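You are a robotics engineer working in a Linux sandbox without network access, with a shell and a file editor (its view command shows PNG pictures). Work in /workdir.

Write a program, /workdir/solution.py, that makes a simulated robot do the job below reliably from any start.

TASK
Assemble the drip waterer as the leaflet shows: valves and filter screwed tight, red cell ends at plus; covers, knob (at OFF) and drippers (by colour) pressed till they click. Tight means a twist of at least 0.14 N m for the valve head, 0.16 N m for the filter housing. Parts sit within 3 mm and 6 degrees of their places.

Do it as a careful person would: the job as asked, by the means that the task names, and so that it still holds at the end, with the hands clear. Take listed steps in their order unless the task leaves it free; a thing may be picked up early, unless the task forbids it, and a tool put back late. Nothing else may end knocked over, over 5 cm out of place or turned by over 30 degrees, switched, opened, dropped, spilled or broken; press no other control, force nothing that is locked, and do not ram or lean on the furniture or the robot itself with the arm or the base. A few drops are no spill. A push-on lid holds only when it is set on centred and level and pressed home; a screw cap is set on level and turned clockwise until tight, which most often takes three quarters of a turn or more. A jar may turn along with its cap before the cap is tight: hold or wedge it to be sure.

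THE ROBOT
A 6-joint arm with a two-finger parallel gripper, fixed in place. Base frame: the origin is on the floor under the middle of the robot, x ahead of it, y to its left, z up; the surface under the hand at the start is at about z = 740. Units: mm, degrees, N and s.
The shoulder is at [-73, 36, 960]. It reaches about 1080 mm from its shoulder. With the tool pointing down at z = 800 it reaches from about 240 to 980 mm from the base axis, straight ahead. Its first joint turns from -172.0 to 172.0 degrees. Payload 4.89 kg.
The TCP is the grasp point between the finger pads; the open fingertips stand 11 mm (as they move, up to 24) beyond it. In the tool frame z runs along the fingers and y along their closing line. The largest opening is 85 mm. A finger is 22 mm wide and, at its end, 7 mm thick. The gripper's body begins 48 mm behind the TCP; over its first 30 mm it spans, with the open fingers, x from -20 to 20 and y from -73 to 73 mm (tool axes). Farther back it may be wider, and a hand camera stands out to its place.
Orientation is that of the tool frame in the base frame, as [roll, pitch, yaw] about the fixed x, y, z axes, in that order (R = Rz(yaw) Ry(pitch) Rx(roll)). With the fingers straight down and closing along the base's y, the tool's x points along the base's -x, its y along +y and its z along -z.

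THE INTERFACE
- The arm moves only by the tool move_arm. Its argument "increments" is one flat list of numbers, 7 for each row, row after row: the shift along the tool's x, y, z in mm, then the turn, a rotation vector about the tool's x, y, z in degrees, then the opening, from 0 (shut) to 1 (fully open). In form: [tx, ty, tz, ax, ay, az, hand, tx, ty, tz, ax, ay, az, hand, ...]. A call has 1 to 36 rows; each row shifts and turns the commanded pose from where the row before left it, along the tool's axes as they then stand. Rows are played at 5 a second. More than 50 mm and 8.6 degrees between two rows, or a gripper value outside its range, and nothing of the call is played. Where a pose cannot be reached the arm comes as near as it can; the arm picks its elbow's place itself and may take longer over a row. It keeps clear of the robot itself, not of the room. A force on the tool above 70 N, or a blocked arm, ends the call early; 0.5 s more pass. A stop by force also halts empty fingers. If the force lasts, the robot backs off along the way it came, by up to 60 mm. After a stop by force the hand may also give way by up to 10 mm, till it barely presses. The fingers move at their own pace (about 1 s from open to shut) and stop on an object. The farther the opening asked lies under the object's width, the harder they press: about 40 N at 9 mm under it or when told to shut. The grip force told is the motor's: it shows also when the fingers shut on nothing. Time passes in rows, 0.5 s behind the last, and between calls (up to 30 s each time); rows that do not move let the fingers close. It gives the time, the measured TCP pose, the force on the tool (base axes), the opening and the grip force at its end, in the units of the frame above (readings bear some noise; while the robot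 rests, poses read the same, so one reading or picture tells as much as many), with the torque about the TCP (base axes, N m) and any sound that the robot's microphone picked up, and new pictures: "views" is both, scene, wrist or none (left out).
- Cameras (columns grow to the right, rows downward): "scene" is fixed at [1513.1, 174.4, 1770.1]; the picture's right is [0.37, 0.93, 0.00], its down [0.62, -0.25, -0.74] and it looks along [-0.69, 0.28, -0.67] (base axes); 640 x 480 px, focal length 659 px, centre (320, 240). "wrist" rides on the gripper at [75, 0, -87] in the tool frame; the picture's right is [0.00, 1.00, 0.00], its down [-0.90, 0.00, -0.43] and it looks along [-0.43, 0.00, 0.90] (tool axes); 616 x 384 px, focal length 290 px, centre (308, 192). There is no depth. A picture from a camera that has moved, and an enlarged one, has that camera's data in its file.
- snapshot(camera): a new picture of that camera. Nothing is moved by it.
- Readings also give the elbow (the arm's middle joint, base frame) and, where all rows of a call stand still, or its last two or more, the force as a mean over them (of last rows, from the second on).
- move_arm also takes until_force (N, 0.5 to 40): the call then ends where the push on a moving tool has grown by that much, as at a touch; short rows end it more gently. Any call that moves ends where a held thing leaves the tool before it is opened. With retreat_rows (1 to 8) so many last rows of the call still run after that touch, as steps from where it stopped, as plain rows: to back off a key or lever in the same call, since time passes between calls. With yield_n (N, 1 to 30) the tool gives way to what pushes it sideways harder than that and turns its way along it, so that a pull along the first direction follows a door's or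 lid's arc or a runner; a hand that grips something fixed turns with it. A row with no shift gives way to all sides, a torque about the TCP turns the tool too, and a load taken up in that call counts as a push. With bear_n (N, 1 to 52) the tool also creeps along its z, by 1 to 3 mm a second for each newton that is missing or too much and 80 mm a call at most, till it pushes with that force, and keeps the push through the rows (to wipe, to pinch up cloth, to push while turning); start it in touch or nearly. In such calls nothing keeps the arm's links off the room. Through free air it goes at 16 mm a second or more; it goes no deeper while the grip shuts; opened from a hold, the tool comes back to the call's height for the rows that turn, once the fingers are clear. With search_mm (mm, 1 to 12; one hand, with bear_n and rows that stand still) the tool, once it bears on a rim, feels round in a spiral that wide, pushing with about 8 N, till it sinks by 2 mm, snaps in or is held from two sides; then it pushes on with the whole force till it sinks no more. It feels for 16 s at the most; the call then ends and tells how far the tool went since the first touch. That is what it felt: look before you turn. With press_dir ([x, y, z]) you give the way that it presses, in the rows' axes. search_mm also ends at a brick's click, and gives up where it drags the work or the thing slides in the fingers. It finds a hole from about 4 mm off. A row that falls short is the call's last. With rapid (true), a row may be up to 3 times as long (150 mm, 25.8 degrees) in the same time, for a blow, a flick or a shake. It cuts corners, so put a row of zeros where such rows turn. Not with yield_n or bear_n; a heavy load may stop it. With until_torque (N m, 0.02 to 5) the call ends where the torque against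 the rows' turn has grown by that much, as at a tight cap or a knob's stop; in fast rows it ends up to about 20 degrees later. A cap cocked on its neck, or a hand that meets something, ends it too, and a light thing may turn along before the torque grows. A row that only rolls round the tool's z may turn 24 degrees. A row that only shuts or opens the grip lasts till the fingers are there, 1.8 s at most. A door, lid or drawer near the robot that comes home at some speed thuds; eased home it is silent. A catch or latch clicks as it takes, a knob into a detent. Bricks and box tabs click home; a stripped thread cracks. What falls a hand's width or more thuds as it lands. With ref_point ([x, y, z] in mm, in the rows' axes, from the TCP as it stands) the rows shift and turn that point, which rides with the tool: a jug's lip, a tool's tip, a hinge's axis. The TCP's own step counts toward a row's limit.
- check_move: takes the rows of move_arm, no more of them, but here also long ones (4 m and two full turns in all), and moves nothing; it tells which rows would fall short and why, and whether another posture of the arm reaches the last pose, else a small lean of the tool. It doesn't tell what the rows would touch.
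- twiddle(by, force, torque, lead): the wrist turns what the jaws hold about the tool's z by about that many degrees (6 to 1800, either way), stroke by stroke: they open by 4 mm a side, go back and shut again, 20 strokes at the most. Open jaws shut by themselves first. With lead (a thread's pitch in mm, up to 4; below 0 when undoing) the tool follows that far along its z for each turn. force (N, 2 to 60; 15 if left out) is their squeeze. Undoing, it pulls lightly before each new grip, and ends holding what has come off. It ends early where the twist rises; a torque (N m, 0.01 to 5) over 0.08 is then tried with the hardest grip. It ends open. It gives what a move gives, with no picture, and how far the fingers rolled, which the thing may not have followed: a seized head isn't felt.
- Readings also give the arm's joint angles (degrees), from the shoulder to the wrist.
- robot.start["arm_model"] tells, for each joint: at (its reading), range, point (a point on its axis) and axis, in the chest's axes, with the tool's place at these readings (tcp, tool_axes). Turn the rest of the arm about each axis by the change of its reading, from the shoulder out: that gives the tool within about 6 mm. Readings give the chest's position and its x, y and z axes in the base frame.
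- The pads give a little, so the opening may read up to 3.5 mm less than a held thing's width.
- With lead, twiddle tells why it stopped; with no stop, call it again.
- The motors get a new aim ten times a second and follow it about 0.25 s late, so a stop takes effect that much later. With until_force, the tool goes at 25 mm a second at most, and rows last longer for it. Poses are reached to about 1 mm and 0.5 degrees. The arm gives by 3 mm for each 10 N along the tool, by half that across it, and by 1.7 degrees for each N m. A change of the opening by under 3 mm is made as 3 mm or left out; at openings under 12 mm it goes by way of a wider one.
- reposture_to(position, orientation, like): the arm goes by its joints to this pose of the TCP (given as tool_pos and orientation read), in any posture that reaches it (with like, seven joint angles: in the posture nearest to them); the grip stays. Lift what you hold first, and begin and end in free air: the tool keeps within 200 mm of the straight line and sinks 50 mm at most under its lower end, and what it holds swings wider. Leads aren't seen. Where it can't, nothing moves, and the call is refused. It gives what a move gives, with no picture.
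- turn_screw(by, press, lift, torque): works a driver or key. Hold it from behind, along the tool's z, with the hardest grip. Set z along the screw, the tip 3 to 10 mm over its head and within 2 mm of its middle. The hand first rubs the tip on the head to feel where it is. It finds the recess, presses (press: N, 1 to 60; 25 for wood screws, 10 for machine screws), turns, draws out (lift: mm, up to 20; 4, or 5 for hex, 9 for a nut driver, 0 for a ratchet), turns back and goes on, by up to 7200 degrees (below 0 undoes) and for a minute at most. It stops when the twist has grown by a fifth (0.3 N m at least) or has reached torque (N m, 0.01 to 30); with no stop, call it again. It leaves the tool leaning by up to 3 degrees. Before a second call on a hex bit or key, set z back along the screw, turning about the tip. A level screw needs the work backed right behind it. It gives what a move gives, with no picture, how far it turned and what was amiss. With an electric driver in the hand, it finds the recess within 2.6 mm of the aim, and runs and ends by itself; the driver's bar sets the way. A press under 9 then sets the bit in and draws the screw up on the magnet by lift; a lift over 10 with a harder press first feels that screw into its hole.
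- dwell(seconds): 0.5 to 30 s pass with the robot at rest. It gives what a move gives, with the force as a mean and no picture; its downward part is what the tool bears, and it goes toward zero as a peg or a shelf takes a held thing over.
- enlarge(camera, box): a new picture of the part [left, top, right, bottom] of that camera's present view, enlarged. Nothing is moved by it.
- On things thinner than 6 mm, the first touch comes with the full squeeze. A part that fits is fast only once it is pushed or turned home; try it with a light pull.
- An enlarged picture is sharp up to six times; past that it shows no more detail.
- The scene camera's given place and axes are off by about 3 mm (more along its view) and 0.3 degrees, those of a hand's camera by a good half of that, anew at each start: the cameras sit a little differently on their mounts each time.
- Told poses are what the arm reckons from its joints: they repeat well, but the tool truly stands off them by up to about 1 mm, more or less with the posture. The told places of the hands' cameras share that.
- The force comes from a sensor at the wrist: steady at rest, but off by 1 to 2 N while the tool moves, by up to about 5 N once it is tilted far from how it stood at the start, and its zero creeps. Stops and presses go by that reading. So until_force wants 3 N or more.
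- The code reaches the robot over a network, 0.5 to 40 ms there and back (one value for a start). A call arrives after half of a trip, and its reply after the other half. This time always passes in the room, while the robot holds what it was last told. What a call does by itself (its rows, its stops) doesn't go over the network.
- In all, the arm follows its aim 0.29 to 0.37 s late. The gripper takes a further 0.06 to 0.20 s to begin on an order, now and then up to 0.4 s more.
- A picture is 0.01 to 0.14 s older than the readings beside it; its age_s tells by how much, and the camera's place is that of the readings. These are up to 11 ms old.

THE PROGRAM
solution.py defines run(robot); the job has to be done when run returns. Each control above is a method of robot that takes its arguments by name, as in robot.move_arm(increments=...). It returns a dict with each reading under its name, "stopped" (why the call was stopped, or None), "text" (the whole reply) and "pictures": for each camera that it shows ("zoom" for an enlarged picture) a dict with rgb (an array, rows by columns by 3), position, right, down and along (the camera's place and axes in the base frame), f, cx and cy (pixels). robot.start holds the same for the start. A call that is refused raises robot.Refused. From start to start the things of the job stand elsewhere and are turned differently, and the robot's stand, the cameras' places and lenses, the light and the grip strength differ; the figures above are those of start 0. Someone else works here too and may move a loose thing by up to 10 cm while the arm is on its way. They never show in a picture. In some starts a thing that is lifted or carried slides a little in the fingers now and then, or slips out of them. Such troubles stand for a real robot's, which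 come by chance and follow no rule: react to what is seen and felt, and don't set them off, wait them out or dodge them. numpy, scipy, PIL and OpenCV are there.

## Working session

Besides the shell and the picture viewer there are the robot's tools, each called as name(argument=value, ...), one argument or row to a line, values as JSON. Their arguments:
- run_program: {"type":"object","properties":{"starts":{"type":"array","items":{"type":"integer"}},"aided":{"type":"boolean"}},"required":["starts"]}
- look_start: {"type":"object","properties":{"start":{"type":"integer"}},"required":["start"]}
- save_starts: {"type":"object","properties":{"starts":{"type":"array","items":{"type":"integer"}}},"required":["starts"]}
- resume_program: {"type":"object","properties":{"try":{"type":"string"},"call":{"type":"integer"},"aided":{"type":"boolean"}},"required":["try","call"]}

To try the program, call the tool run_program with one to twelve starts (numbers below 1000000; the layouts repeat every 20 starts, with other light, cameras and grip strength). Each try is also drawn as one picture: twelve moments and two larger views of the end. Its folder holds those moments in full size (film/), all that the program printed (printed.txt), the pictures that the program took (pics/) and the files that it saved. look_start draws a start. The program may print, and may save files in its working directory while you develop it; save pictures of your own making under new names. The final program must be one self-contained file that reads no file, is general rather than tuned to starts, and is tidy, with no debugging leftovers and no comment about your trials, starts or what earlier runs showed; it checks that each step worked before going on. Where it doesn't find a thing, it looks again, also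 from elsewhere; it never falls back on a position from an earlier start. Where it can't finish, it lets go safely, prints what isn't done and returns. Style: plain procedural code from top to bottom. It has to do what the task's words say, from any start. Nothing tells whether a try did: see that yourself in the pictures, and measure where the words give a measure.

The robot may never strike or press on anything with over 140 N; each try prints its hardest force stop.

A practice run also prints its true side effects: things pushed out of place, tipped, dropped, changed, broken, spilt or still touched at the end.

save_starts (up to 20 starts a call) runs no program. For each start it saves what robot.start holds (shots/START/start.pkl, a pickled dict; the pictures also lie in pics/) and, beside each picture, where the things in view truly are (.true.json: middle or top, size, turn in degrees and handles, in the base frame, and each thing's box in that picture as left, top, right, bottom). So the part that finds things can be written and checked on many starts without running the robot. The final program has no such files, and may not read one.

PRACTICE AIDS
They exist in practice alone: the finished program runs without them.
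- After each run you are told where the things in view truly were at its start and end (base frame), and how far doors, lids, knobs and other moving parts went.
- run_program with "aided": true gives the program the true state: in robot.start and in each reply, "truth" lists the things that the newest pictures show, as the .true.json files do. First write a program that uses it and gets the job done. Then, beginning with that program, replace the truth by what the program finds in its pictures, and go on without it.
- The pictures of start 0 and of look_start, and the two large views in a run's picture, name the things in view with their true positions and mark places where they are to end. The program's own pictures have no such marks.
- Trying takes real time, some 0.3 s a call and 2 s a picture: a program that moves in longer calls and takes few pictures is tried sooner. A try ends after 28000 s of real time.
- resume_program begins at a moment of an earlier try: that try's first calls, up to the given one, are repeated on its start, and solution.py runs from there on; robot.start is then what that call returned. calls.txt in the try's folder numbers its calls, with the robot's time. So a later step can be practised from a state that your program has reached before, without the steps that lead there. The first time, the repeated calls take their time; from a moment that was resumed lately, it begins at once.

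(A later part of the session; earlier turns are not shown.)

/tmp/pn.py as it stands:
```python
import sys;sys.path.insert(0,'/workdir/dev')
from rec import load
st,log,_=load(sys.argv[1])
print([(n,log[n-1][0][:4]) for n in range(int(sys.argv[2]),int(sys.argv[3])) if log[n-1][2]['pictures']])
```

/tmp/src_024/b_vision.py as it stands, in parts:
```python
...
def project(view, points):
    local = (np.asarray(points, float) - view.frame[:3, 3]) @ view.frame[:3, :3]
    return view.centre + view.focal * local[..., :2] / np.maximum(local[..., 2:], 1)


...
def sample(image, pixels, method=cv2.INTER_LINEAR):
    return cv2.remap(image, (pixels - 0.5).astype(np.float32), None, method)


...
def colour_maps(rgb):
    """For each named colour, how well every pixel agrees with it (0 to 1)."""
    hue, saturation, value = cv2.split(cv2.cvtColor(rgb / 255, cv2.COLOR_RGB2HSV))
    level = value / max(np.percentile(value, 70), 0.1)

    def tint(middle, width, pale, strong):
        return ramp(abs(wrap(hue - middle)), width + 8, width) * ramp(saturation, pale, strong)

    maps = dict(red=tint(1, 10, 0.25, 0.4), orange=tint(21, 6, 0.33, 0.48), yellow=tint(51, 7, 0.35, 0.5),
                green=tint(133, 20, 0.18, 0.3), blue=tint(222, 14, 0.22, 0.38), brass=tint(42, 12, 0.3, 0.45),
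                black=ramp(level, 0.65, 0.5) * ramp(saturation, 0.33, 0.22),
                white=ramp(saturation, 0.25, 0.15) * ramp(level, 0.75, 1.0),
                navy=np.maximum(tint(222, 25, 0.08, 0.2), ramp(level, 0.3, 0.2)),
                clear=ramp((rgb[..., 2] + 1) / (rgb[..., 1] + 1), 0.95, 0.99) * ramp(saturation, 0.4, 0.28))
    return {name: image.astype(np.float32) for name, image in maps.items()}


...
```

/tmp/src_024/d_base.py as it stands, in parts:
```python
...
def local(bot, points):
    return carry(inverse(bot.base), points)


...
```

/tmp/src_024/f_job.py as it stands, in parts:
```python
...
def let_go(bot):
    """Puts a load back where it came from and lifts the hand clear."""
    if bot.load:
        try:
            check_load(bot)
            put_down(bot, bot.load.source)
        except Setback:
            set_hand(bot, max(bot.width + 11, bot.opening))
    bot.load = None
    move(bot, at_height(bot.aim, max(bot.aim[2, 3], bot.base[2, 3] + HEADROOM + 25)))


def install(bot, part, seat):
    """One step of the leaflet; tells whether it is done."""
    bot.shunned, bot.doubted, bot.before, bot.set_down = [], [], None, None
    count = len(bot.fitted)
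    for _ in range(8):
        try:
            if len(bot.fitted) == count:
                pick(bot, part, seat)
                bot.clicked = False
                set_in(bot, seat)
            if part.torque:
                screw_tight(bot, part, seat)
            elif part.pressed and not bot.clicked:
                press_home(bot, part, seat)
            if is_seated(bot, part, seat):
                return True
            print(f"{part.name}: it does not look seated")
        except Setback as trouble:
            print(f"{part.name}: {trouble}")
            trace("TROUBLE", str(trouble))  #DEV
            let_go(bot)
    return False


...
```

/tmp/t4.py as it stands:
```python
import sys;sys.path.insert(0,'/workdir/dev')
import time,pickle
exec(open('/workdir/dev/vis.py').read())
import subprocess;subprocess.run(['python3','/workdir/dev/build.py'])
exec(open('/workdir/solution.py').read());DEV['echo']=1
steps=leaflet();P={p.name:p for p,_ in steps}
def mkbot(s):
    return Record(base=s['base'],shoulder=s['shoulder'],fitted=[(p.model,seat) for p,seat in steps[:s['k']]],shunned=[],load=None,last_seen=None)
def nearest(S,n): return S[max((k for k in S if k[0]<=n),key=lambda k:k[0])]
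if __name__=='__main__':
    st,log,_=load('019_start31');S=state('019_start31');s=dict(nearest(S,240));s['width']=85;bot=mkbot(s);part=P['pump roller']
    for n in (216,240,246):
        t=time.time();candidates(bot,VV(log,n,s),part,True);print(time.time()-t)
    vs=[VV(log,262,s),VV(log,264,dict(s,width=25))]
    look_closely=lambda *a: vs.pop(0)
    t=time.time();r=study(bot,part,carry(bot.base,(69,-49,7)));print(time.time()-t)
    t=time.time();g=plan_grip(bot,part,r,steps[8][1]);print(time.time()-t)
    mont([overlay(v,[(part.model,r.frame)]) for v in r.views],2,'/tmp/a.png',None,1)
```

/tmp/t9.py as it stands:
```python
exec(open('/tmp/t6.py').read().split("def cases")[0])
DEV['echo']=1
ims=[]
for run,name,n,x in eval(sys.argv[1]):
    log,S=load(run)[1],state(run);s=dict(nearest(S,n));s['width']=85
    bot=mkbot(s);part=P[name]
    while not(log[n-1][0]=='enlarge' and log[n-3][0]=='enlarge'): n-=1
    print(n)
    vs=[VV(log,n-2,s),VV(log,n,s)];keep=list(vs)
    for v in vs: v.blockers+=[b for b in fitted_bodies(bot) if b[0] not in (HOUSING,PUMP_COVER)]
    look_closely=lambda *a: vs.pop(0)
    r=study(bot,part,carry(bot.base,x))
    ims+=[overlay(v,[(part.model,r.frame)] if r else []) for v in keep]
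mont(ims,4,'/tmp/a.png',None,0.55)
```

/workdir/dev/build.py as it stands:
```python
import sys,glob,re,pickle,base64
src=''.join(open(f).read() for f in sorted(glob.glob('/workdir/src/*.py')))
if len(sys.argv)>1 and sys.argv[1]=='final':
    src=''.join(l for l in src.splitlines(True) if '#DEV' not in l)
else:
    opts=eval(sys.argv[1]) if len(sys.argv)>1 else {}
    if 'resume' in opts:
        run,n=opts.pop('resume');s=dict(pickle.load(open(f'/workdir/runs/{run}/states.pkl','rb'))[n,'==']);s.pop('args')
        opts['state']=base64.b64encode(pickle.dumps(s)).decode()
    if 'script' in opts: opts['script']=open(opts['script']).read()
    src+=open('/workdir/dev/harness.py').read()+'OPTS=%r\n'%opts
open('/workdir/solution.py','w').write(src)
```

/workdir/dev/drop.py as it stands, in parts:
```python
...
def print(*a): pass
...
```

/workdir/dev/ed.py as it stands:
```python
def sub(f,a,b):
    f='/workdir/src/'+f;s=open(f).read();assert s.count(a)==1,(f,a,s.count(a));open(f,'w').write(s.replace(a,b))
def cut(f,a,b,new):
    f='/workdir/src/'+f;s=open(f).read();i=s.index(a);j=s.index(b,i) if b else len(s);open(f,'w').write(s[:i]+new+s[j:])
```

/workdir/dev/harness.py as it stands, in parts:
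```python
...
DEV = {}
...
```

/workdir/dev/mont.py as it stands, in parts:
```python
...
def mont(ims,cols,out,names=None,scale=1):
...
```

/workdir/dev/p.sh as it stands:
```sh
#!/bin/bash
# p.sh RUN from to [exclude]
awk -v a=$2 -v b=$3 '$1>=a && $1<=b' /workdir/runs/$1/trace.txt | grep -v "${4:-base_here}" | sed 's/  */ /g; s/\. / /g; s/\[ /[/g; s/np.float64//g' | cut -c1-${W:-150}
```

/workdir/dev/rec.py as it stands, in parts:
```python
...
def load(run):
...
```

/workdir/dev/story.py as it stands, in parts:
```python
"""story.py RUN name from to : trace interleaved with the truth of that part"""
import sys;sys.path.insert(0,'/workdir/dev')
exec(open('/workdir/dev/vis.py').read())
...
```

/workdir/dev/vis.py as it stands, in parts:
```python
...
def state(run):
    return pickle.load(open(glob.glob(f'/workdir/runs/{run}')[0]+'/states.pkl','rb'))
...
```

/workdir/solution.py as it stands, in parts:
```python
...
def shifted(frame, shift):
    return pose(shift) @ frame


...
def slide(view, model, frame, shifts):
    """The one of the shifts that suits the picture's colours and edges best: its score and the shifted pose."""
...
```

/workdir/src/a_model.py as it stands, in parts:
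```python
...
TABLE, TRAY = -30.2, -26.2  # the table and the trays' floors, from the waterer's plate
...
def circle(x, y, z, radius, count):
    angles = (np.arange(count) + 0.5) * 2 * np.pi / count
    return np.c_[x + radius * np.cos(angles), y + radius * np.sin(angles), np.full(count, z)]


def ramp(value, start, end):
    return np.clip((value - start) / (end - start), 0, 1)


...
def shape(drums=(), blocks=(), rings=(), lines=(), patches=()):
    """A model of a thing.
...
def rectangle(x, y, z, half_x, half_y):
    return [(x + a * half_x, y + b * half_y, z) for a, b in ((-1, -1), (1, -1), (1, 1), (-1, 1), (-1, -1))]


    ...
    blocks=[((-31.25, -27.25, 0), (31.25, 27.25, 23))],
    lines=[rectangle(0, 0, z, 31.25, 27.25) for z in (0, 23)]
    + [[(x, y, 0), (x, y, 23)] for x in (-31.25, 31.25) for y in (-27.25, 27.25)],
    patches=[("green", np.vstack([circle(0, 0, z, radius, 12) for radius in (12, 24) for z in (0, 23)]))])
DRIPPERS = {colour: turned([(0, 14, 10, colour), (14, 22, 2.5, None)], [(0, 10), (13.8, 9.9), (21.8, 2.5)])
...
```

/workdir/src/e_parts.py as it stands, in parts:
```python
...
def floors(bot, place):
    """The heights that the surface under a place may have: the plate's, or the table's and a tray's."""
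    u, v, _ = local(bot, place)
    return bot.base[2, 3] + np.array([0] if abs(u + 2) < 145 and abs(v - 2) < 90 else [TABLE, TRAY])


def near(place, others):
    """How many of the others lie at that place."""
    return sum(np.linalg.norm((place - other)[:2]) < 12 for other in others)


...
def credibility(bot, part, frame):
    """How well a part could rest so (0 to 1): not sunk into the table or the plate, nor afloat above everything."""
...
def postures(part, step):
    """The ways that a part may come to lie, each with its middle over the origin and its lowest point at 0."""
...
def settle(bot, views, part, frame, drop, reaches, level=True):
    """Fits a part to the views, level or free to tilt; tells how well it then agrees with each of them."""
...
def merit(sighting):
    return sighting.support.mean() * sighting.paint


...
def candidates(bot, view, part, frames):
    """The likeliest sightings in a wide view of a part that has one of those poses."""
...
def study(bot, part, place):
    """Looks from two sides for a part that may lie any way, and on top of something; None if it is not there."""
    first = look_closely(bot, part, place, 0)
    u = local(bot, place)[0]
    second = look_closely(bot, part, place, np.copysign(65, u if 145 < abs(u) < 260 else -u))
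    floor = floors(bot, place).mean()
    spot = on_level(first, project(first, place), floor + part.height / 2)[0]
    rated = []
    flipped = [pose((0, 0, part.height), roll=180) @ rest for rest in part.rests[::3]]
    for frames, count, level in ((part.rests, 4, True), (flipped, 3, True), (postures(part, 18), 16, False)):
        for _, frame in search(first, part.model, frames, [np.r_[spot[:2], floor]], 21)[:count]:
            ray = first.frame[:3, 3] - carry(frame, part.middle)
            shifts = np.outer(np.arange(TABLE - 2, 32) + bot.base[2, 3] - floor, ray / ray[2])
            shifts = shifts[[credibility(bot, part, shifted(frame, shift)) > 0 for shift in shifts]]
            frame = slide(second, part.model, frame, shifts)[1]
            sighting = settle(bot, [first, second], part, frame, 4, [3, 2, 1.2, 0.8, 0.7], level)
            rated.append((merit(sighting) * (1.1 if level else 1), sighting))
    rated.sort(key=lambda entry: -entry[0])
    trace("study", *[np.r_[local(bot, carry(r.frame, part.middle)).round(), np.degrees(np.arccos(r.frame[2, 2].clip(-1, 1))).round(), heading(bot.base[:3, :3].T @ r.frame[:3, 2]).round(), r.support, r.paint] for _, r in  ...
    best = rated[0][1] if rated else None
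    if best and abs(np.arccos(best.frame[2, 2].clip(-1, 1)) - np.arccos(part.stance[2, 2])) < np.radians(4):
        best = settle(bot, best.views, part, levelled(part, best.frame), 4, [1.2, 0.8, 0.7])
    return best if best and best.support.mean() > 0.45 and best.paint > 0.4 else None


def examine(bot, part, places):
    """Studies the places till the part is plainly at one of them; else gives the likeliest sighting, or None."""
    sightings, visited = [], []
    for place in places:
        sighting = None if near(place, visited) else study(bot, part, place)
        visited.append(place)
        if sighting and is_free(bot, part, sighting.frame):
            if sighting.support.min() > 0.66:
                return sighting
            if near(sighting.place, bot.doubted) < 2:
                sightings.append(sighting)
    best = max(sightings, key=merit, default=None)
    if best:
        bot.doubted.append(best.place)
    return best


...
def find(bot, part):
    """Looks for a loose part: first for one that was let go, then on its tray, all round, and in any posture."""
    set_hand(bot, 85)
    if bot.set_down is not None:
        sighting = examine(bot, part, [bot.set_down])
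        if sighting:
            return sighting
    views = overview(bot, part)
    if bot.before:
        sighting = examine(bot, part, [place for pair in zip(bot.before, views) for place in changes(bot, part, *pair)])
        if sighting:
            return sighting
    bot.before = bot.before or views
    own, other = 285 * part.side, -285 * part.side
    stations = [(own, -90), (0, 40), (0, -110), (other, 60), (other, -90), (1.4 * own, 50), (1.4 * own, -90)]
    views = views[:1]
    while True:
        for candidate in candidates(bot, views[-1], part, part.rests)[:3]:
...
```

View /tmp/a.png

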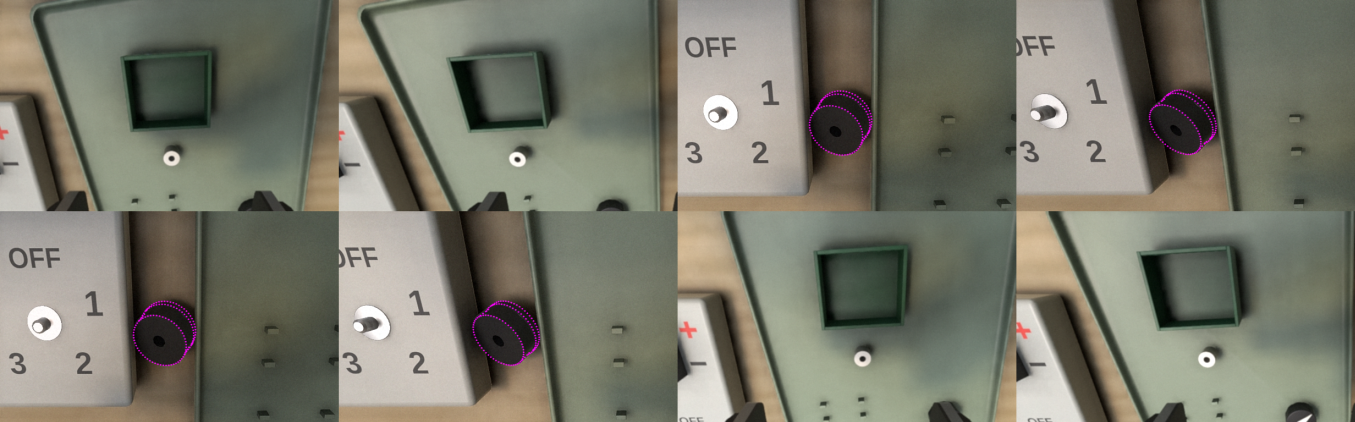

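```bash
cd /workdir && cat > /tmp/e3.py <<'E'
import sys;sys.path.insert(0,'/workdir/dev')
from ed import *
sub('a_model.py','''    patches=[("green", np.vstack([circle(0, 0, z, radius, 12) for radius in (12, 24) for z in (0, 23)]))])''',
'''    patches=[("green", np.vstack([circle(0, 0, 23, 12, 12), circle(0, 0, 23, 24, 12)])),
             ("green", shape(lines=[rectangle(0, 0, 0, 29.5, 25.5)]).points[::6])])''')
E
python3 /tmp/e3.py; python3 /tmp/t9.py "[('024_start60','cell cover',726,(256,98,-13)),('024_start60','cell cover',738,(256,98,-13))]"
```

```text
725
0 study [260.   100.   -11.   168.   100.     0.6    0.48   0.69] [252.    84.    -3.    72.   -87.     0.38   0.37   0.93] [252.    89.    11.    71.   -87.     0.39   0.37   0.89]
737
0 study [257.   100.   -11.   161.    96.     0.55   0.56   0.82] [258.    97.   -16.   180.   144.     0.42   0.43   0.87] [257.    96.   -20.   179.    50.     0.45   0.42   0.87]
```

```bash
cd /workdir && sed -i 's/@ rest for rest in part.rests\[::3\]\]/@ rest for rest in part.rests]/' src/e_parts.py && python3 /tmp/t9.py "[('024_start60','cell cover',726,(256,98,-13)),('024_start60','cell cover',738,(256,98,-13))]"
```

```text
725
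0 study [258.    97.   -21.   180.   141.     0.81   0.46   0.87] [260.   100.   -11.   168.   100.     0.6    0.48   0.69] [252.    84.    -3.    72.   -87.     0.38   0.37   0.93]
737
0 study [258.    97.   -21.   180.   141.     0.74   0.34   0.92] [257.   100.   -11.   161.    96.     0.55   0.56   0.82] [258.    97.   -16.   180.   144.     0.42   0.43   0.87]
```

View /tmp/a.png

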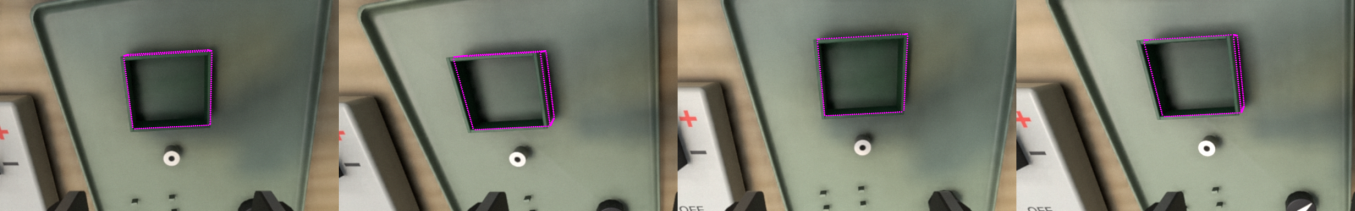

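```bash
cd /workdir && cat > /tmp/e4.py <<'E'
import sys;sys.path.insert(0,'/workdir/dev')
from ed import *
sub('e_parts.py','''    for frames, count, level in ((part.rests, 4, True), (flipped, 3, True), (postures(part, 18), 16, False)):
''','''    anywhere = bot.base[2, 3] + np.arange(TABLE - 2, 32)
    for frames, count, heights, level in ((part.rests, 4, anywhere, True), (flipped, 4, floors(bot, place), True),
                                          (postures(part, 18), 16, anywhere, False)):
''')
sub('e_parts.py','''np.outer(np.arange(TABLE - 2, 32) + bot.base[2, 3] - floor, ray / ray[2])''','''np.outer(heights - floor, ray / ray[2])''')
sub('e_parts.py','''            if near(sighting.place, bot.doubted) < 2:
''','''            u, v, _ = local(bot, sighting.place)
            if near(sighting.place, bot.doubted) < 2 and (abs(u) > 230 or v < 125):
''')
E
python3 /tmp/e4.py; python3 /tmp/t9.py "[('024_start60','cell cover',726,(256,98,-13)),('024_start60','cell cover',738,(256,98,-13)),('024_start61','knob',760,(158,-41,-23))]"; python3 /tmp/pn.py 024_start58 1 80
```

```text
725
0 study [258.    97.   -21.   180.   141.     0.81   0.46   0.87] [260.   100.   -11.   168.   100.     0.6    0.48   0.69] [252.    84.    -3.    72.   -87.     0.38   0.37   0.93]
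737
0 study [257.   100.   -11.   161.    96.     0.55   0.56   0.82] [258.    97.   -22.   180.   141.     0.59   0.29   0.93] [257.    96.   -20.   179.    50.     0.45   0.42   0.87]
759
0 study
[(4, 'snap'), (6, 'snap'), (8, 'snap'), (10, 'snap'), (12, 'snap'), (19, 'snap'), (20, 'snap'), (22, 'snap'), (24, 'snap'), (26, 'snap'), (28, 'snap'), (30, 'snap'), (32, 'snap'), (34, 'snap'), (38, 'snap'), (39, 'snap'), (41, 'enla'), (43, 'enla'), (45, 'enla'), (47, 'enla'), (49, 'enla'), (51, 'enla'), (53, 'enla'), (55, 'enla'), (57, 'snap'), (59, 'snap'), (61, 'snap'), (63, 'snap'), (65, 'snap'), (67, 'snap'), (69, 'snap'), (73, 'snap'), (74, 'snap'), (76, 'snap'), (78, 'snap')]
```

```bash
cd /workdir && cat > /tmp/e5.py <<'E'
import sys;sys.path.insert(0,'/workdir/dev')
from ed import *
sub('a_model.py','''    lines=[rectangle(0, 0, z, 31.25, 27.25) for z in (0, 23)]
''','''    lines=[rectangle(0, 0, z, 31.25, 27.25) for z in (0, 23)] + [rectangle(0, 0, 0, 28.9, 24.9)]
''')
E
python3 /tmp/e5.py; python3 /tmp/t9.py "[('024_start60','cell cover',726,(256,98,-13)),('024_start60','cell cover',738,(256,98,-13))]"; cp /tmp/a.png /tmp/b.png; python3 dev/rec.py c=2 s=1 024_start58 4 19 20 34
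```

```text
725
0 study [258.    97.   -21.   180.   141.     0.71   0.5    0.88] [258.    97.   -16.   175.   -39.     0.53   0.53   0.8 ] [252.    84.    -3.    72.   -87.     0.38   0.37   0.93]
737
0 study [257.    97.   -14.   180.   141.     0.97   0.88   0.67] [257.    97.   -14.   180.   -86.     0.96   0.84   0.66] [258.   100.   -10.   166.    98.     0.45   0.54   0.82]
```

View /tmp/a.png

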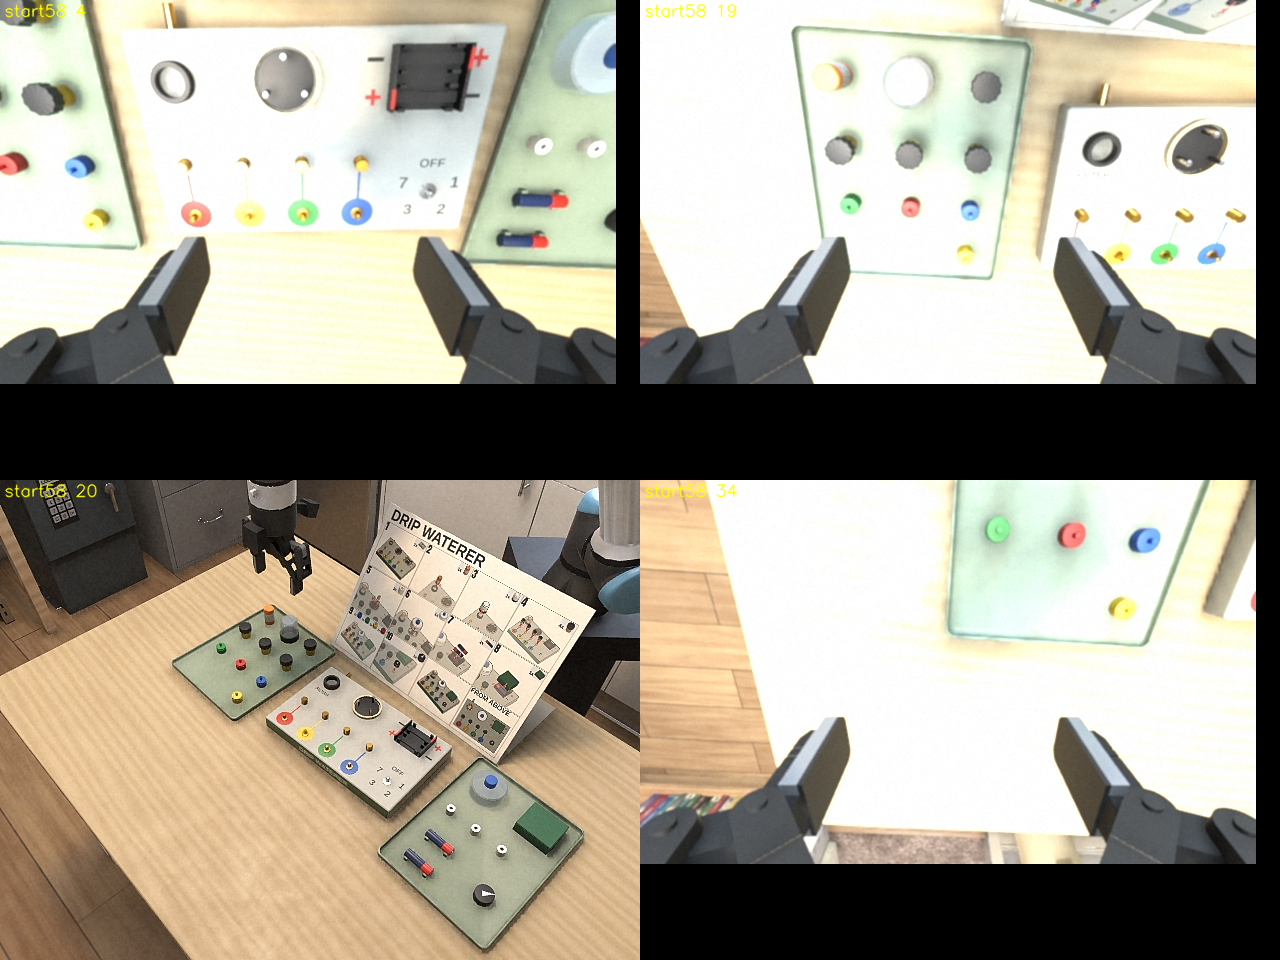

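```bash
cd /workdir && cat > /tmp/t10.py <<'E'
exec(open('/tmp/t6.py').read().split("def cases")[0])
st,log,_=load('024_start58');S=state('024_start58');s=dict(nearest(S,19));s['width']=85;bot=mkbot(s);print(s['gains'])
for n in (19,32):
    v=VV(log,n,s)
    for t in log[n-1][2]['truth']:
        if 'screen' in t['name'] or 'yellow' in t['name']:
            c=np.array(t['centre']);h=19.5 if 'screen' in t['name'] else 3
            px=project(v,c+circle(0,0,h,7,8));rgb=sample(v.rgb,px[None])
            print(n,t['name'],local(bot,c).round(),np.median(rgb[0],0).round(),np.median(cv2.cvtColor(rgb/255,cv2.COLOR_RGB2HSV)[0],0),np.median(cv2.cvtColor(rgb*v.gains/255,cv2.COLOR_RGB2HSV)[0],0))
v=VV(log,19,s);ims=[cv2.resize(v.raw[20:140,130:320],None,fx=3,fy=3)]
v=VV(log,32,s);ims+=[v.raw]
mont(ims,2,'/tmp/a.png',None,1)
E
python3 /tmp/t10.py
```

```text
[1. 1. 1.]
19 filter screen [-349.  117.   -6.] [255. 255. 227.] [59.91  0.11  1.  ] [60.46  0.11  1.  ]
32 filter screen [-349.  117.   -6.] [254. 253. 155.] [59.    0.39  1.  ] [59.15  0.39  1.  ]
```

View /tmp/a.png

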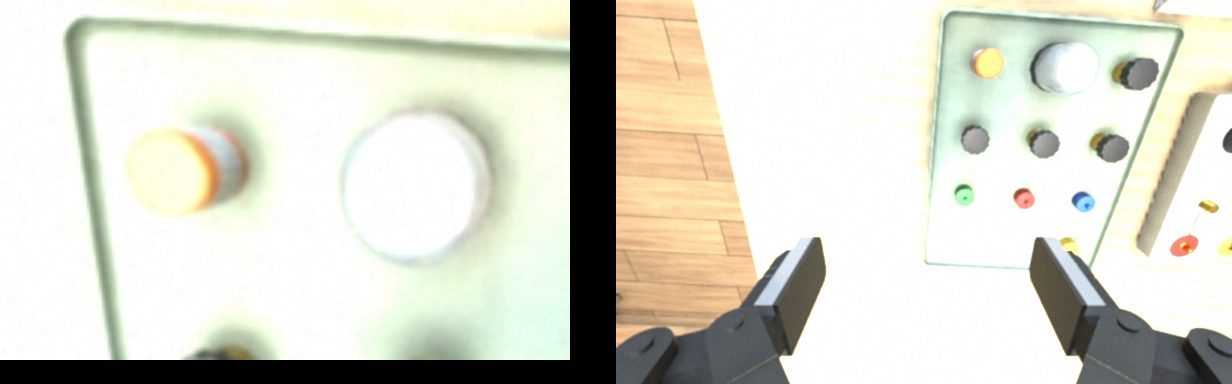

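```bash
cd /workdir && cat > /tmp/t10.py <<'E'
exec(open('/tmp/t6.py').read().split("def cases")[0])
st,log,_=load('024_start58')
for n,pts in ((19,[(186,77),(190,72),(197,78),(325,254),(322,258),(480,255)]),(32,[(372,63),(370,60),(452,245)]),(34,[(483,128),(487,125)]),(4,[(96,217),(250,214)])):
    im=pic(log,n)['rgb']
    for x,y in pts:
        c=im[y-1:y+2,x-1:x+2].reshape(-1,3).mean(0);print(n,(x,y),c.round(),cv2.cvtColor((c/255).astype(np.float32)[None,None],cv2.COLOR_RGB2HSV)[0,0])
E
python3 /tmp/t10.py; dev/p.sh 024_start58 1 60 | head -30; ls shots | wc -l
```

```text
19 (186, 77) [255. 255. 230.] [60.27  0.1   1.  ]
19 (190, 72) [254. 254. 230.] [60.    0.09  1.  ]
19 (197, 78) [255. 249. 180.] [55.36  0.29  1.  ]
19 (325, 254) [254. 254. 186.] [60.68  0.27  1.  ]
19 (322, 258) [254. 254. 170.] [60.08  0.33  1.  ]
19 (480, 255) [228. 159.  28.] [39.46  0.88  0.89]
32 (372, 63) [254. 254. 156.] [60.    0.38  1.  ]
32 (370, 60) [255. 255. 159.] [60.07  0.38  1.  ]
32 (452, 245) [255. 255. 172.] [59.92  0.33  1.  ]
34 (483, 128) [255. 254. 139.] [59.83  0.45  1.  ]
34 (487, 125) [254. 254. 137.] [59.94  0.46  1.  ]
4 (96, 217) [254. 252. 138.] [58.96  0.46  0.99]
4 (250, 214) [241. 193.  71.] [42.86  0.7   0.95]
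4 match_base 0.39 [-0.57 -0.62 1.62 -0.14] [0.68]
16 calibrate [1.14 -1.25 0 0.22 -2.03 -2.47 2.33 -0.22 0.12 -0.32] [0.67 0.6 0.74 0.65 0.73] [525.19 364.08 769.5 ] 138.8
16 == filter screen 27.5
20 candidates
22 candidates
24 candidates
26 candidates
28 candidates
30 candidates
32 candidates
34 candidates
34 candidates
34 candidates
34 candidates [227 -117 -10 0.13 0.07] [237 -141 -9 0.08 0.09]
34 candidates
34 candidates
34 candidates
34 candidates
34 candidates
34 TROUBLE it is nowhere in sight
39 change [-29 136 -17.] 0.07
39 change [-257 83 -17.] 0.04
39 change [-112 142 -17.] 0.04
39 change [-215 138 -17.] 0.04
39 change [-288 146 -17.] 0.04
43 study
47 study
51 study
55 study
55 candidates
80
```

```bash
cd /workdir && cat > /tmp/e6.py <<'E'
import sys;sys.path.insert(0,'/workdir/dev')
from ed import *
sub('b_vision.py','''    return {name: image.astype(np.float32) for name, image in maps.items()}
''','''    burnt = 0.7 * ramp(rgb[..., :2].min(2), 236, 248) * ramp(saturation, 0.03, 0.09)
    for name in ("orange", "yellow"):  # where the picture is overexposed, both come out as a pale yellow
        maps[name] = np.maximum(maps[name], burnt)
    return {name: image.astype(np.float32) for name, image in maps.items()}
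''')
sub('e_parts.py','''    if bot.before:
        sighting''','''    if bot.before and len(bot.doubted) < 4:
        sighting''')
E
python3 /tmp/e6.py; cat > /tmp/t10.py <<'E'
exec(open('/tmp/t6.py').read().split("def cases")[0])
DEV['echo']=1
st,log,_=load('024_start58');S=state('024_start58');s=dict(nearest(S,19));s['width']=85;bot=mkbot(s)
for n in (19,32,22):
    for name in ('filter screen','yellow dripper','green dripper','red dripper'):
        print(n,name);candidates(bot,VV(log,n,s),P[name],P[name].rests)
for n in (26,28,30):
    for name in ('pump roller','pump cover','cell','cell cover','knob'):
        print(n,name);candidates(bot,VV(log,n,s),P[name],P[name].rests)
E
python3 /tmp/t10.py | cut -c1-200
```

```text
19 filter screen
0 candidates [-350.    116.     -6.      0.69    0.37] [-124.  -92.   20.    0.    0.]
19 yellow dripper
0 candidates [-231.    -85.    -18.      0.72    0.73] [-361.    116.    -17.      0.69    0.56]
19 green dripper
0 candidates [-359.    -15.    -17.      0.62    0.78] [-24.   -61.    11.     0.32   0.53]
19 red dripper
0 candidates [-293.    -19.    -18.      0.62    0.52]
32 filter screen
0 candidates [-345.    117.     -8.      0.36    0.35]
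32 yellow dripper
0 candidates [-344.    118.    -17.      0.38    0.53]
32 green dripper
0 candidates [-358.    -14.    -17.      0.66    0.63]
32 red dripper
0 candidates [-292.    -18.    -19.      0.62    0.61]
22 filter screen
0 candidates [-97.   -59.    20.     0.23   0.44]
22 yellow dripper
0 candidates [-233.    -81.    -17.      0.63    0.5 ] [-75.   -67.    11.     0.28   0.66]
22 green dripper
0 candidates
22 red dripper
0 candidates [-123.    -65.     11.      0.3     0.81]
26 pump roller
0 candidates [ 44.   -45.     7.     0.67   1.  ] [-63.  -64.    7.    0.6   1. ] [-15.   -15.     7.     0.47   1.  ] [209.    -8.   -21.     0.43   1.  ] [-66.   -14.     7.     0.37   1.  ] [-231. 
26 pump cover
0 candidates [ 37.   -60.    18.     0.19   0.69] [-142.   -264.    -10.      0.      0.16] [-164.   -226.    -10.      0.      0.71]
26 cell
0 candidates [231.   -67.   -22.     0.77   0.79] [ 228.   -117.    -22.      0.74    0.77] [ 211.   -116.    -23.      0.51    0.29] [213.   -66.   -22.     0.48   0.29] [245.   -85.   -21.     0.2  
26 cell cover
0 candidates
26 knob
0 candidates [-142. -283.  -21.    0.    0.] [ 142. -247.  -21.    0.    0.] [-135. -261.  -21.    0.    0.]
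28 pump roller
0 candidates [260.   -14.   -21.     0.65   1.  ] [310.   -17.   -21.     0.59   1.  ] [ 45.   144.   -22.     0.57   1.  ] [210.   -10.   -21.     0.52   0.99] [252.   60.  -21.    0.5   1. ] [57.  8
28 pump cover
0 candidates [230.    65.   -14.     0.5    0.59] [ 71.   -38.    19.     0.45   0.62] [ 120. -116.  -10.    0.    0.] [118.   -55.   -10.     0.     0.46]
28 cell
0 candidates [ 226.   -121.    -22.      0.69    0.64] [230.   -67.   -20.     0.47   0.71] [ 125. -130.  -21.    0.    0.] [ 116. -120.  -21.    0.    0.] [ 133. -141.  -21.    0.    0.] [ 131. -115.
28 cell cover
0 candidates [333.    61.   -14.     0.8    0.99] [316.    62.   -15.     0.31   0.8 ] [327.    53.   -17.     0.16   0.89] [338.    74.   -17.     0.16   0.85] [332.    39.   -14.     0.2    0.56]
28 knob
0 candidates [329.   -97.   -22.     0.67   0.84] [208.   142.   -21.     0.39   0.54] [195.   150.   -21.     0.39   0.44] [71.   46.    7.    0.28  0.5 ] [100.    34.     7.     0.31   0.44] [73.   
30 pump roller
0 candidates [209.    -8.   -21.     0.67   1.  ] [259.   -11.   -21.     0.56   1.  ] [308.   -14.   -21.     0.54   0.99] [143.   -95.   -21.     0.47   0.99] [ 181.   -134.    -21.      0.33    0.9
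30 pump cover
0 candidates [ 145.   -244.    -10.      0.      0.81] [ 121. -208.  -10.    0.    1.]
30 cell
0 candidates [229.   -68.   -23.     0.69   0.83] [ 226.   -119.    -22.      0.73    0.73]
30 cell cover
0 candidates
30 knob
0 candidates [328.   -94.   -21.     0.64   0.84] [148.     4.     7.     0.3    0.58] [165.    10.   -21.     0.19   0.43] [ 139. -272.  -21.    0.    0.] [ 427. -225.  -21.    0.    0.] [ 151. -239.
```

```bash
cd /workdir && cat > /tmp/e7.py <<'E'
import sys;sys.path.insert(0,'/workdir/dev')
from ed import *
cut('b_vision.py','''    burnt = 0.7''','''    return {name: image.astype''','''    # Where the picture is overexposed, orange and yellow fade toward a pale yellow.
    for name, middle, width in (("orange", 42, 22), ("yellow", 58, 6)):
        maps[name] = np.maximum(maps[name], ramp(rgb[..., 0], 240, 250) * tint(middle, width, 0.03, 0.09))
''')
E
python3 /tmp/e7.py; python3 /tmp/t10.py | cut -c1-120 | head -12; python3 dev/build.py
```

```text
19 filter screen
0 candidates [-350.    116.     -6.      0.68    0.59] [-235.    -63.     -8.      0.52    0.39] [-124.  -90.   20.    0
19 yellow dripper
0 candidates [-231.    -85.    -18.      0.68    0.92] [-361.    116.    -17.      0.69    0.81] [-182.    -21.    -17. 
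19 green dripper
0 candidates [-359.    -15.    -17.      0.62    0.78] [-24.   -61.    11.     0.32   0.53]
19 red dripper
0 candidates [-293.    -19.    -18.      0.62    0.52]
32 filter screen
0 candidates [-350.    117.     -6.      0.53    0.52]
32 yellow dripper
0 candidates [-170.     39.    -17.      0.27    1.  ] [-167.     96.    -17.      0.27    0.93] [-342.    115.    -17. 
```

```bash
cd /workdir && cat > /tmp/e8.py <<'E'
import sys;sys.path.insert(0,'/workdir/dev')
from ed import *
sub('e_parts.py','''            shifts = shifts[[credibility(bot, part, shifted(frame, shift)) > 0 for shift in shifts]]
            frame = slide(second, part.model, frame, shifts)[1]
            sighting = settle(bot, [first, second], part, frame, 4, [3, 2, 1.2, 0.8, 0.7], level)
            rated.append((merit(sighting) * (1.1 if level else 1), sighting))
''','''            shifts = shifts[[credibility(bot, part, shifted(frame, shift)) > 0 for shift in shifts]]
            if len(shifts):
                frame = slide(second, part.model, frame, shifts)[1]
                sighting = settle(bot, [first, second], part, frame, 4, [3, 2, 1.2, 0.8, 0.7], level)
                rated.append((merit(sighting) * (1.1 if level else 1), sighting))
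''')
sub('f_job.py','''        except Setback as trouble:
            print(f"{part.name}: {trouble}")''','''        except (Setback, bot.robot.Refused) as trouble:
            print(f"{part.name}: {trouble}")''')
sub('f_job.py','''    except Setback as trouble:
        print(trouble)''','''    except (Setback, robot.Refused) as trouble:
        print(trouble)''')
sub('f_job.py','''        except Setback:
            set_hand''','''        except (Setback, bot.robot.Refused):
            set_hand''')
E
python3 /tmp/e8.py; python3 dev/build.py; python3 -m pyflakes solution.py 2>&1 | head
```

```text
python3.13: No module named pyflakes
```

run_program(
  starts=[58,62,63,64],
  aided=true,
)

```text
start 58: the program ran to its end; ended at 822 s after 375 calls; force stops 0; side effects: none; picture: runs/025_start58/film.png
truly, at the start (base frame, mm): waterer base middle [525.0, 362.0, 764.0], turned 139.0 degrees; filter screen middle [711.0, 46.0, 764.0], turned 135.0 degrees; pump roller middle [373.0, 507.0, 751.0], turned 135.0 degrees; pump roller middle [337.0, 542.0, 751.0], turned 135.0 degrees; pump roller middle [302.0, 578.0, 751.0], turned 135.0 degrees; waterer cell middle [431.0, 601.0, 751.0], turned 135.0 degrees; waterer cell middle [396.0, 566.0, 751.0], turned 135.0 degrees; valve head middle [665.0, 184.0, 758.0], turned 135.0 degrees; dripper middle [757.0, 184.0, 755.0], turned 135.0 degrees; valve head middle [711.0, 138.0, 758.0], turned 135.0 degrees; dripper middle [753.0, 272.0, 755.0], turned 135.0 degrees; valve head middle [757.0, 92.0, 758.0], turned 135.0 degrees; dripper middle [803.0, 138.0, 755.0], turned 135.0 degrees; valve head middle [619.0, 138.0, 758.0], turned 135.0 degrees; dripper middle [711.0, 230.0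, 755.0], turned 135.0 degrees; filter housing middle [665.0, 92.0, 768.0], turned 135.0 degrees
truly, at the end (base frame, mm): waterer base middle [525.0, 361.0, 764.0], turned 138.0 degrees; filter screen middle [572.0, 248.0, 790.0], turned 179.0 degrees; pump roller middle [373.0, 507.0, 751.0], turned 135.0 degrees; pump roller middle [337.0, 542.0, 751.0], turned 135.0 degrees; pump roller middle [302.0, 578.0, 751.0], turned 135.0 degrees; waterer cell middle [431.0, 601.0, 751.0], turned 135.0 degrees; waterer cell middle [396.0, 566.0, 751.0], turned 135.0 degrees; valve head middle [621.0, 297.0, 785.0], turned -161.0 degrees; dripper middle [757.0, 184.0, 755.0], turned 135.0 degrees; valve head middle [711.0, 138.0, 758.0], turned 135.0 degrees; dripper middle [753.0, 272.0, 755.0], turned 135.0 degrees; valve head middle [583.0, 331.0, 785.0], turned -160.0 degrees; dripper middle [803.0, 138.0, 755.0], turned 135.0 degrees; valve head middle [544.0, 366.0, 785.0], turned -53.0 degrees; dripper middle [711.0, 230.0, 755.0], turned 135.0 degrees; filter housing middle [572.0, 248.0, 795.0], turned 145.0 degrees
valve head: it is no longer where it was seen
valve head: it is no longer where it was seen
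valve head: it is no longer where it was seen
valve head: it is no longer where it was seen
valve head: it is no longer where it was seen
valve head: it is no longer where it was seen
valve head: it is no longer where it was seen
valve head: it is no longer where it was seen
Not done: valve head, pump roller, pump roller, pump roller, pump cover, cell, cell, cell cover, red dripper, yellow dripper, green dripper, blue dripper, knob

start 62: the program ran to its end; ended at 1032 s after 480 calls; force stops 1, the hardest at 70 N; side effects: none; picture: runs/025_start62/film.png
truly, at the start (base frame, mm): waterer base middle [544.0, 517.0, 764.0], turned 140.0 degrees; filter screen middle [727.0, 199.0, 764.0], turned 139.0 degrees; pump roller middle [373.0, 648.0, 751.0], turned 135.0 degrees; pump roller middle [337.0, 684.0, 751.0], turned 135.0 degrees; pump roller middle [302.0, 719.0, 751.0], turned 135.0 degrees; waterer cell middle [409.0, 853.0, 747.0], turned 119.0 degrees; waterer cell middle [396.0, 707.0, 751.0], turned 135.0 degrees; valve head middle [671.0, 333.0, 758.0], turned 139.0 degrees; dripper middle [763.0, 339.0, 755.0], turned 139.0 degrees; valve head middle [720.0, 290.0, 758.0], turned 139.0 degrees; dripper middle [753.0, 427.0, 755.0], turned 139.0 degrees; valve head middle [769.0, 248.0, 758.0], turned 139.0 degrees; dripper middle [812.0, 297.0, 755.0], turned 139.0 degrees; valve head middle [629.0, 284.0, 758.0], turned 139.0 degrees; dripper middle [714.0, 382.0, 755.0], turned 139.0 degrees; filter housing middle [678.0, 241.0, 768.0], turned 139.0 degrees
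truly, at the end (base frame, mm): waterer base middle [544.0, 516.0, 764.0], turned 139.0 degrees; filter screen middle [593.0, 404.0, 790.0], turned -176.0 degrees; pump roller middle [542.0, 458.0, 780.0], turned -154.0 degrees; pump roller middle [514.0, 448.0, 780.0], turned -164.0 degrees; pump roller middle [475.0, 583.0, 776.0], turned -41.0 degrees; waterer cell middle [409.0, 853.0, 747.0], turned 119.0 degrees; waterer cell middle [396.0, 707.0, 751.0], turned 135.0 degrees; valve head middle [602.0, 487.0, 785.0], turned -153.0 degrees; dripper middle [763.0, 339.0, 755.0], turned 139.0 degrees; valve head middle [641.0, 453.0, 785.0], turned 144.0 degrees; dripper middle [753.0, 427.0, 755.0], turned 139.0 degrees; valve head middle [523.0, 555.0, 785.0], turned -153.0 degrees; dripper middle [812.0, 297.0, 755.0], turned 139.0 degrees; valve head middle [562.0, 521.0, 785.0], turned -1.0 degrees; dripper middle [714.0, 382.0, 755.0], turned 139.0 degrees; filter housing middle [593.0, 404.0, 795.0], turned 149.0 degrees
pump roller: it is no longer where it was seen
pump roller: it left the fingers
pump roller: it is no longer where it was seen
pump roller: it is no longer where it was seen
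pump roller: it is no longer where it was seen
pump roller: it is no longer where it was seen
pump roller: it is no longer where it was seen
pump roller: the grip missed
pump roller: it is no longer where it was seen
pump roller: it is no longer where it was seen
pump roller: it is no longer where it was seen
Not done: pump roller, pump cover, cell, cell, cell cover, red dripper, yellow dripper, green dripper, blue dripper, knob

start 63: the program ran to its end; ended at 1183 s after 523 calls; force stops 0; side effects: none; picture: runs/025_start63/film.png
truly, at the start (base frame, mm): waterer base middle [508.0, 549.0, 764.0], turned 134.0 degrees; filter screen middle [675.0, 223.0, 764.0], turned 135.0 degrees; pump roller middle [337.0, 684.0, 751.0], turned 135.0 degrees; pump roller middle [302.0, 719.0, 751.0], turned 135.0 degrees; pump roller middle [267.0, 754.0, 751.0], turned 135.0 degrees; waterer cell middle [396.0, 778.0, 751.0], turned 135.0 degrees; waterer cell middle [361.0, 743.0, 751.0], turned 135.0 degrees; valve head middle [629.0, 361.0, 758.0], turned 135.0 degrees; dripper middle [721.0, 361.0, 755.0], turned 135.0 degrees; valve head middle [675.0, 315.0, 758.0], turned 135.0 degrees; dripper middle [718.0, 449.0, 755.0], turned 135.0 degrees; valve head middle [721.0, 269.0, 758.0], turned 135.0 degrees; dripper middle [767.0, 315.0, 755.0], turned 135.0 degrees; valve head middle [583.0, 315.0, 758.0], turned 135.0 degrees; dripper middle [675.0, 407.0, 755.0], turned 135.0 degrees; filter housing middle [629.0, 269.0, 768.0], turned 135.0 degrees
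truly, at the end (base frame, mm): waterer base middle [507.0, 548.0, 764.0], turned 133.0 degrees; filter screen middle [545.0, 431.0, 790.0], turned 90.0 degrees; pump roller middle [500.0, 490.0, 780.0], turned -159.0 degrees; pump roller middle [472.0, 484.0, 780.0], turned -180.0 degrees; pump roller middle [480.0, 511.0, 780.0], turned 135.0 degrees; valve head middle [527.0, 551.0, 785.0], turned -174.0 degrees; dripper middle [636.0, 511.0, 783.0], turned 135.0 degrees; valve head middle [491.0, 588.0, 785.0], turned 143.0 degrees; dripper middle [600.0, 549.0, 783.0], turned -180.0 degrees; valve head middle [562.0, 513.0, 785.0], turned 83.0 degrees; dripper middle [564.0, 586.0, 783.0], turned -165.0 degrees; valve head middle [598.0, 475.0, 785.0], turned -23.0 degrees; dripper middle [529.0, 624.0, 783.0], turned -164.0 degrees; filter housing middle [544.0, 431.0, 795.0], turned 144.0 degrees; pump cover middle [484.0, 495.0, 789.0], turned -66.0 degrees; cell cover middle [408.0, 575.0, 782.0], turned 133.0 degrees
The waterer is assembled.

start 64: the program ran to its end; ended at 1206 s after 512 calls; force stops 0; side effects: none; picture: runs/025_start64/film.png
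truly, at the start (base frame, mm): waterer base middle [521.0, 496.0, 764.0], turned 145.0 degrees; filter screen middle [711.0, 187.0, 764.0], turned 135.0 degrees; pump roller middle [373.0, 648.0, 751.0], turned 135.0 degrees; pump roller middle [337.0, 684.0, 751.0], turned 135.0 degrees; pump roller middle [302.0, 719.0, 751.0], turned 135.0 degrees; waterer cell middle [431.0, 743.0, 751.0], turned 135.0 degrees; waterer cell middle [396.0, 707.0, 751.0], turned 135.0 degrees; valve head middle [665.0, 325.0, 758.0], turned 135.0 degrees; dripper middle [757.0, 325.0, 755.0], turned 135.0 degrees; valve head middle [711.0, 279.0, 758.0], turned 135.0 degrees; dripper middle [753.0, 414.0, 755.0], turned 135.0 degrees; valve head middle [757.0, 233.0, 758.0], turned 135.0 degrees; dripper middle [803.0, 279.0, 755.0], turned 135.0 degrees; valve head middle [619.0, 279.0, 758.0], turned 135.0 degrees; dripper middle [711.0, 371.0, 755.0], turned 135.0 degrees; filter housing middle [665.0, 233.0, 768.0], turned 135.0 degrees
truly, at the end (base frame, mm): waterer base middle [521.0, 495.0, 764.0], turned 145.0 degrees; filter screen middle [580.0, 389.0, 790.0], turned 75.0 degrees; pump roller middle [525.0, 437.0, 780.0], turned -148.0 degrees; pump roller middle [501.0, 455.0, 780.0], turned -164.0 degrees; valve head middle [581.0, 472.0, 785.0], turned -138.0 degrees; dripper middle [654.0, 485.0, 783.0], turned 133.0 degrees; valve head middle [624.0, 442.0, 785.0], turned 140.0 degrees; dripper middle [611.0, 515.0, 783.0], turned -165.0 degrees; valve head middle [496.0, 532.0, 785.0], turned 90.0 degrees; dripper middle [569.0, 545.0, 783.0], turned -150.0 degrees; valve head middle [539.0, 502.0, 785.0], turned -48.0 degrees; dripper middle [526.0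, 575.0, 783.0], turned -149.0 degrees; filter housing middle [580.0, 389.0, 795.0], turned 52.0 degrees; pump cover middle [508.0, 439.0, 789.0], turned 135.0 degrees; cell cover middle [418.0, 503.0, 782.0], turned -35.0 degrees; timer knob middle [461.0, 594.0, 778.0], turned 145.0 degrees
The waterer is assembled.
```

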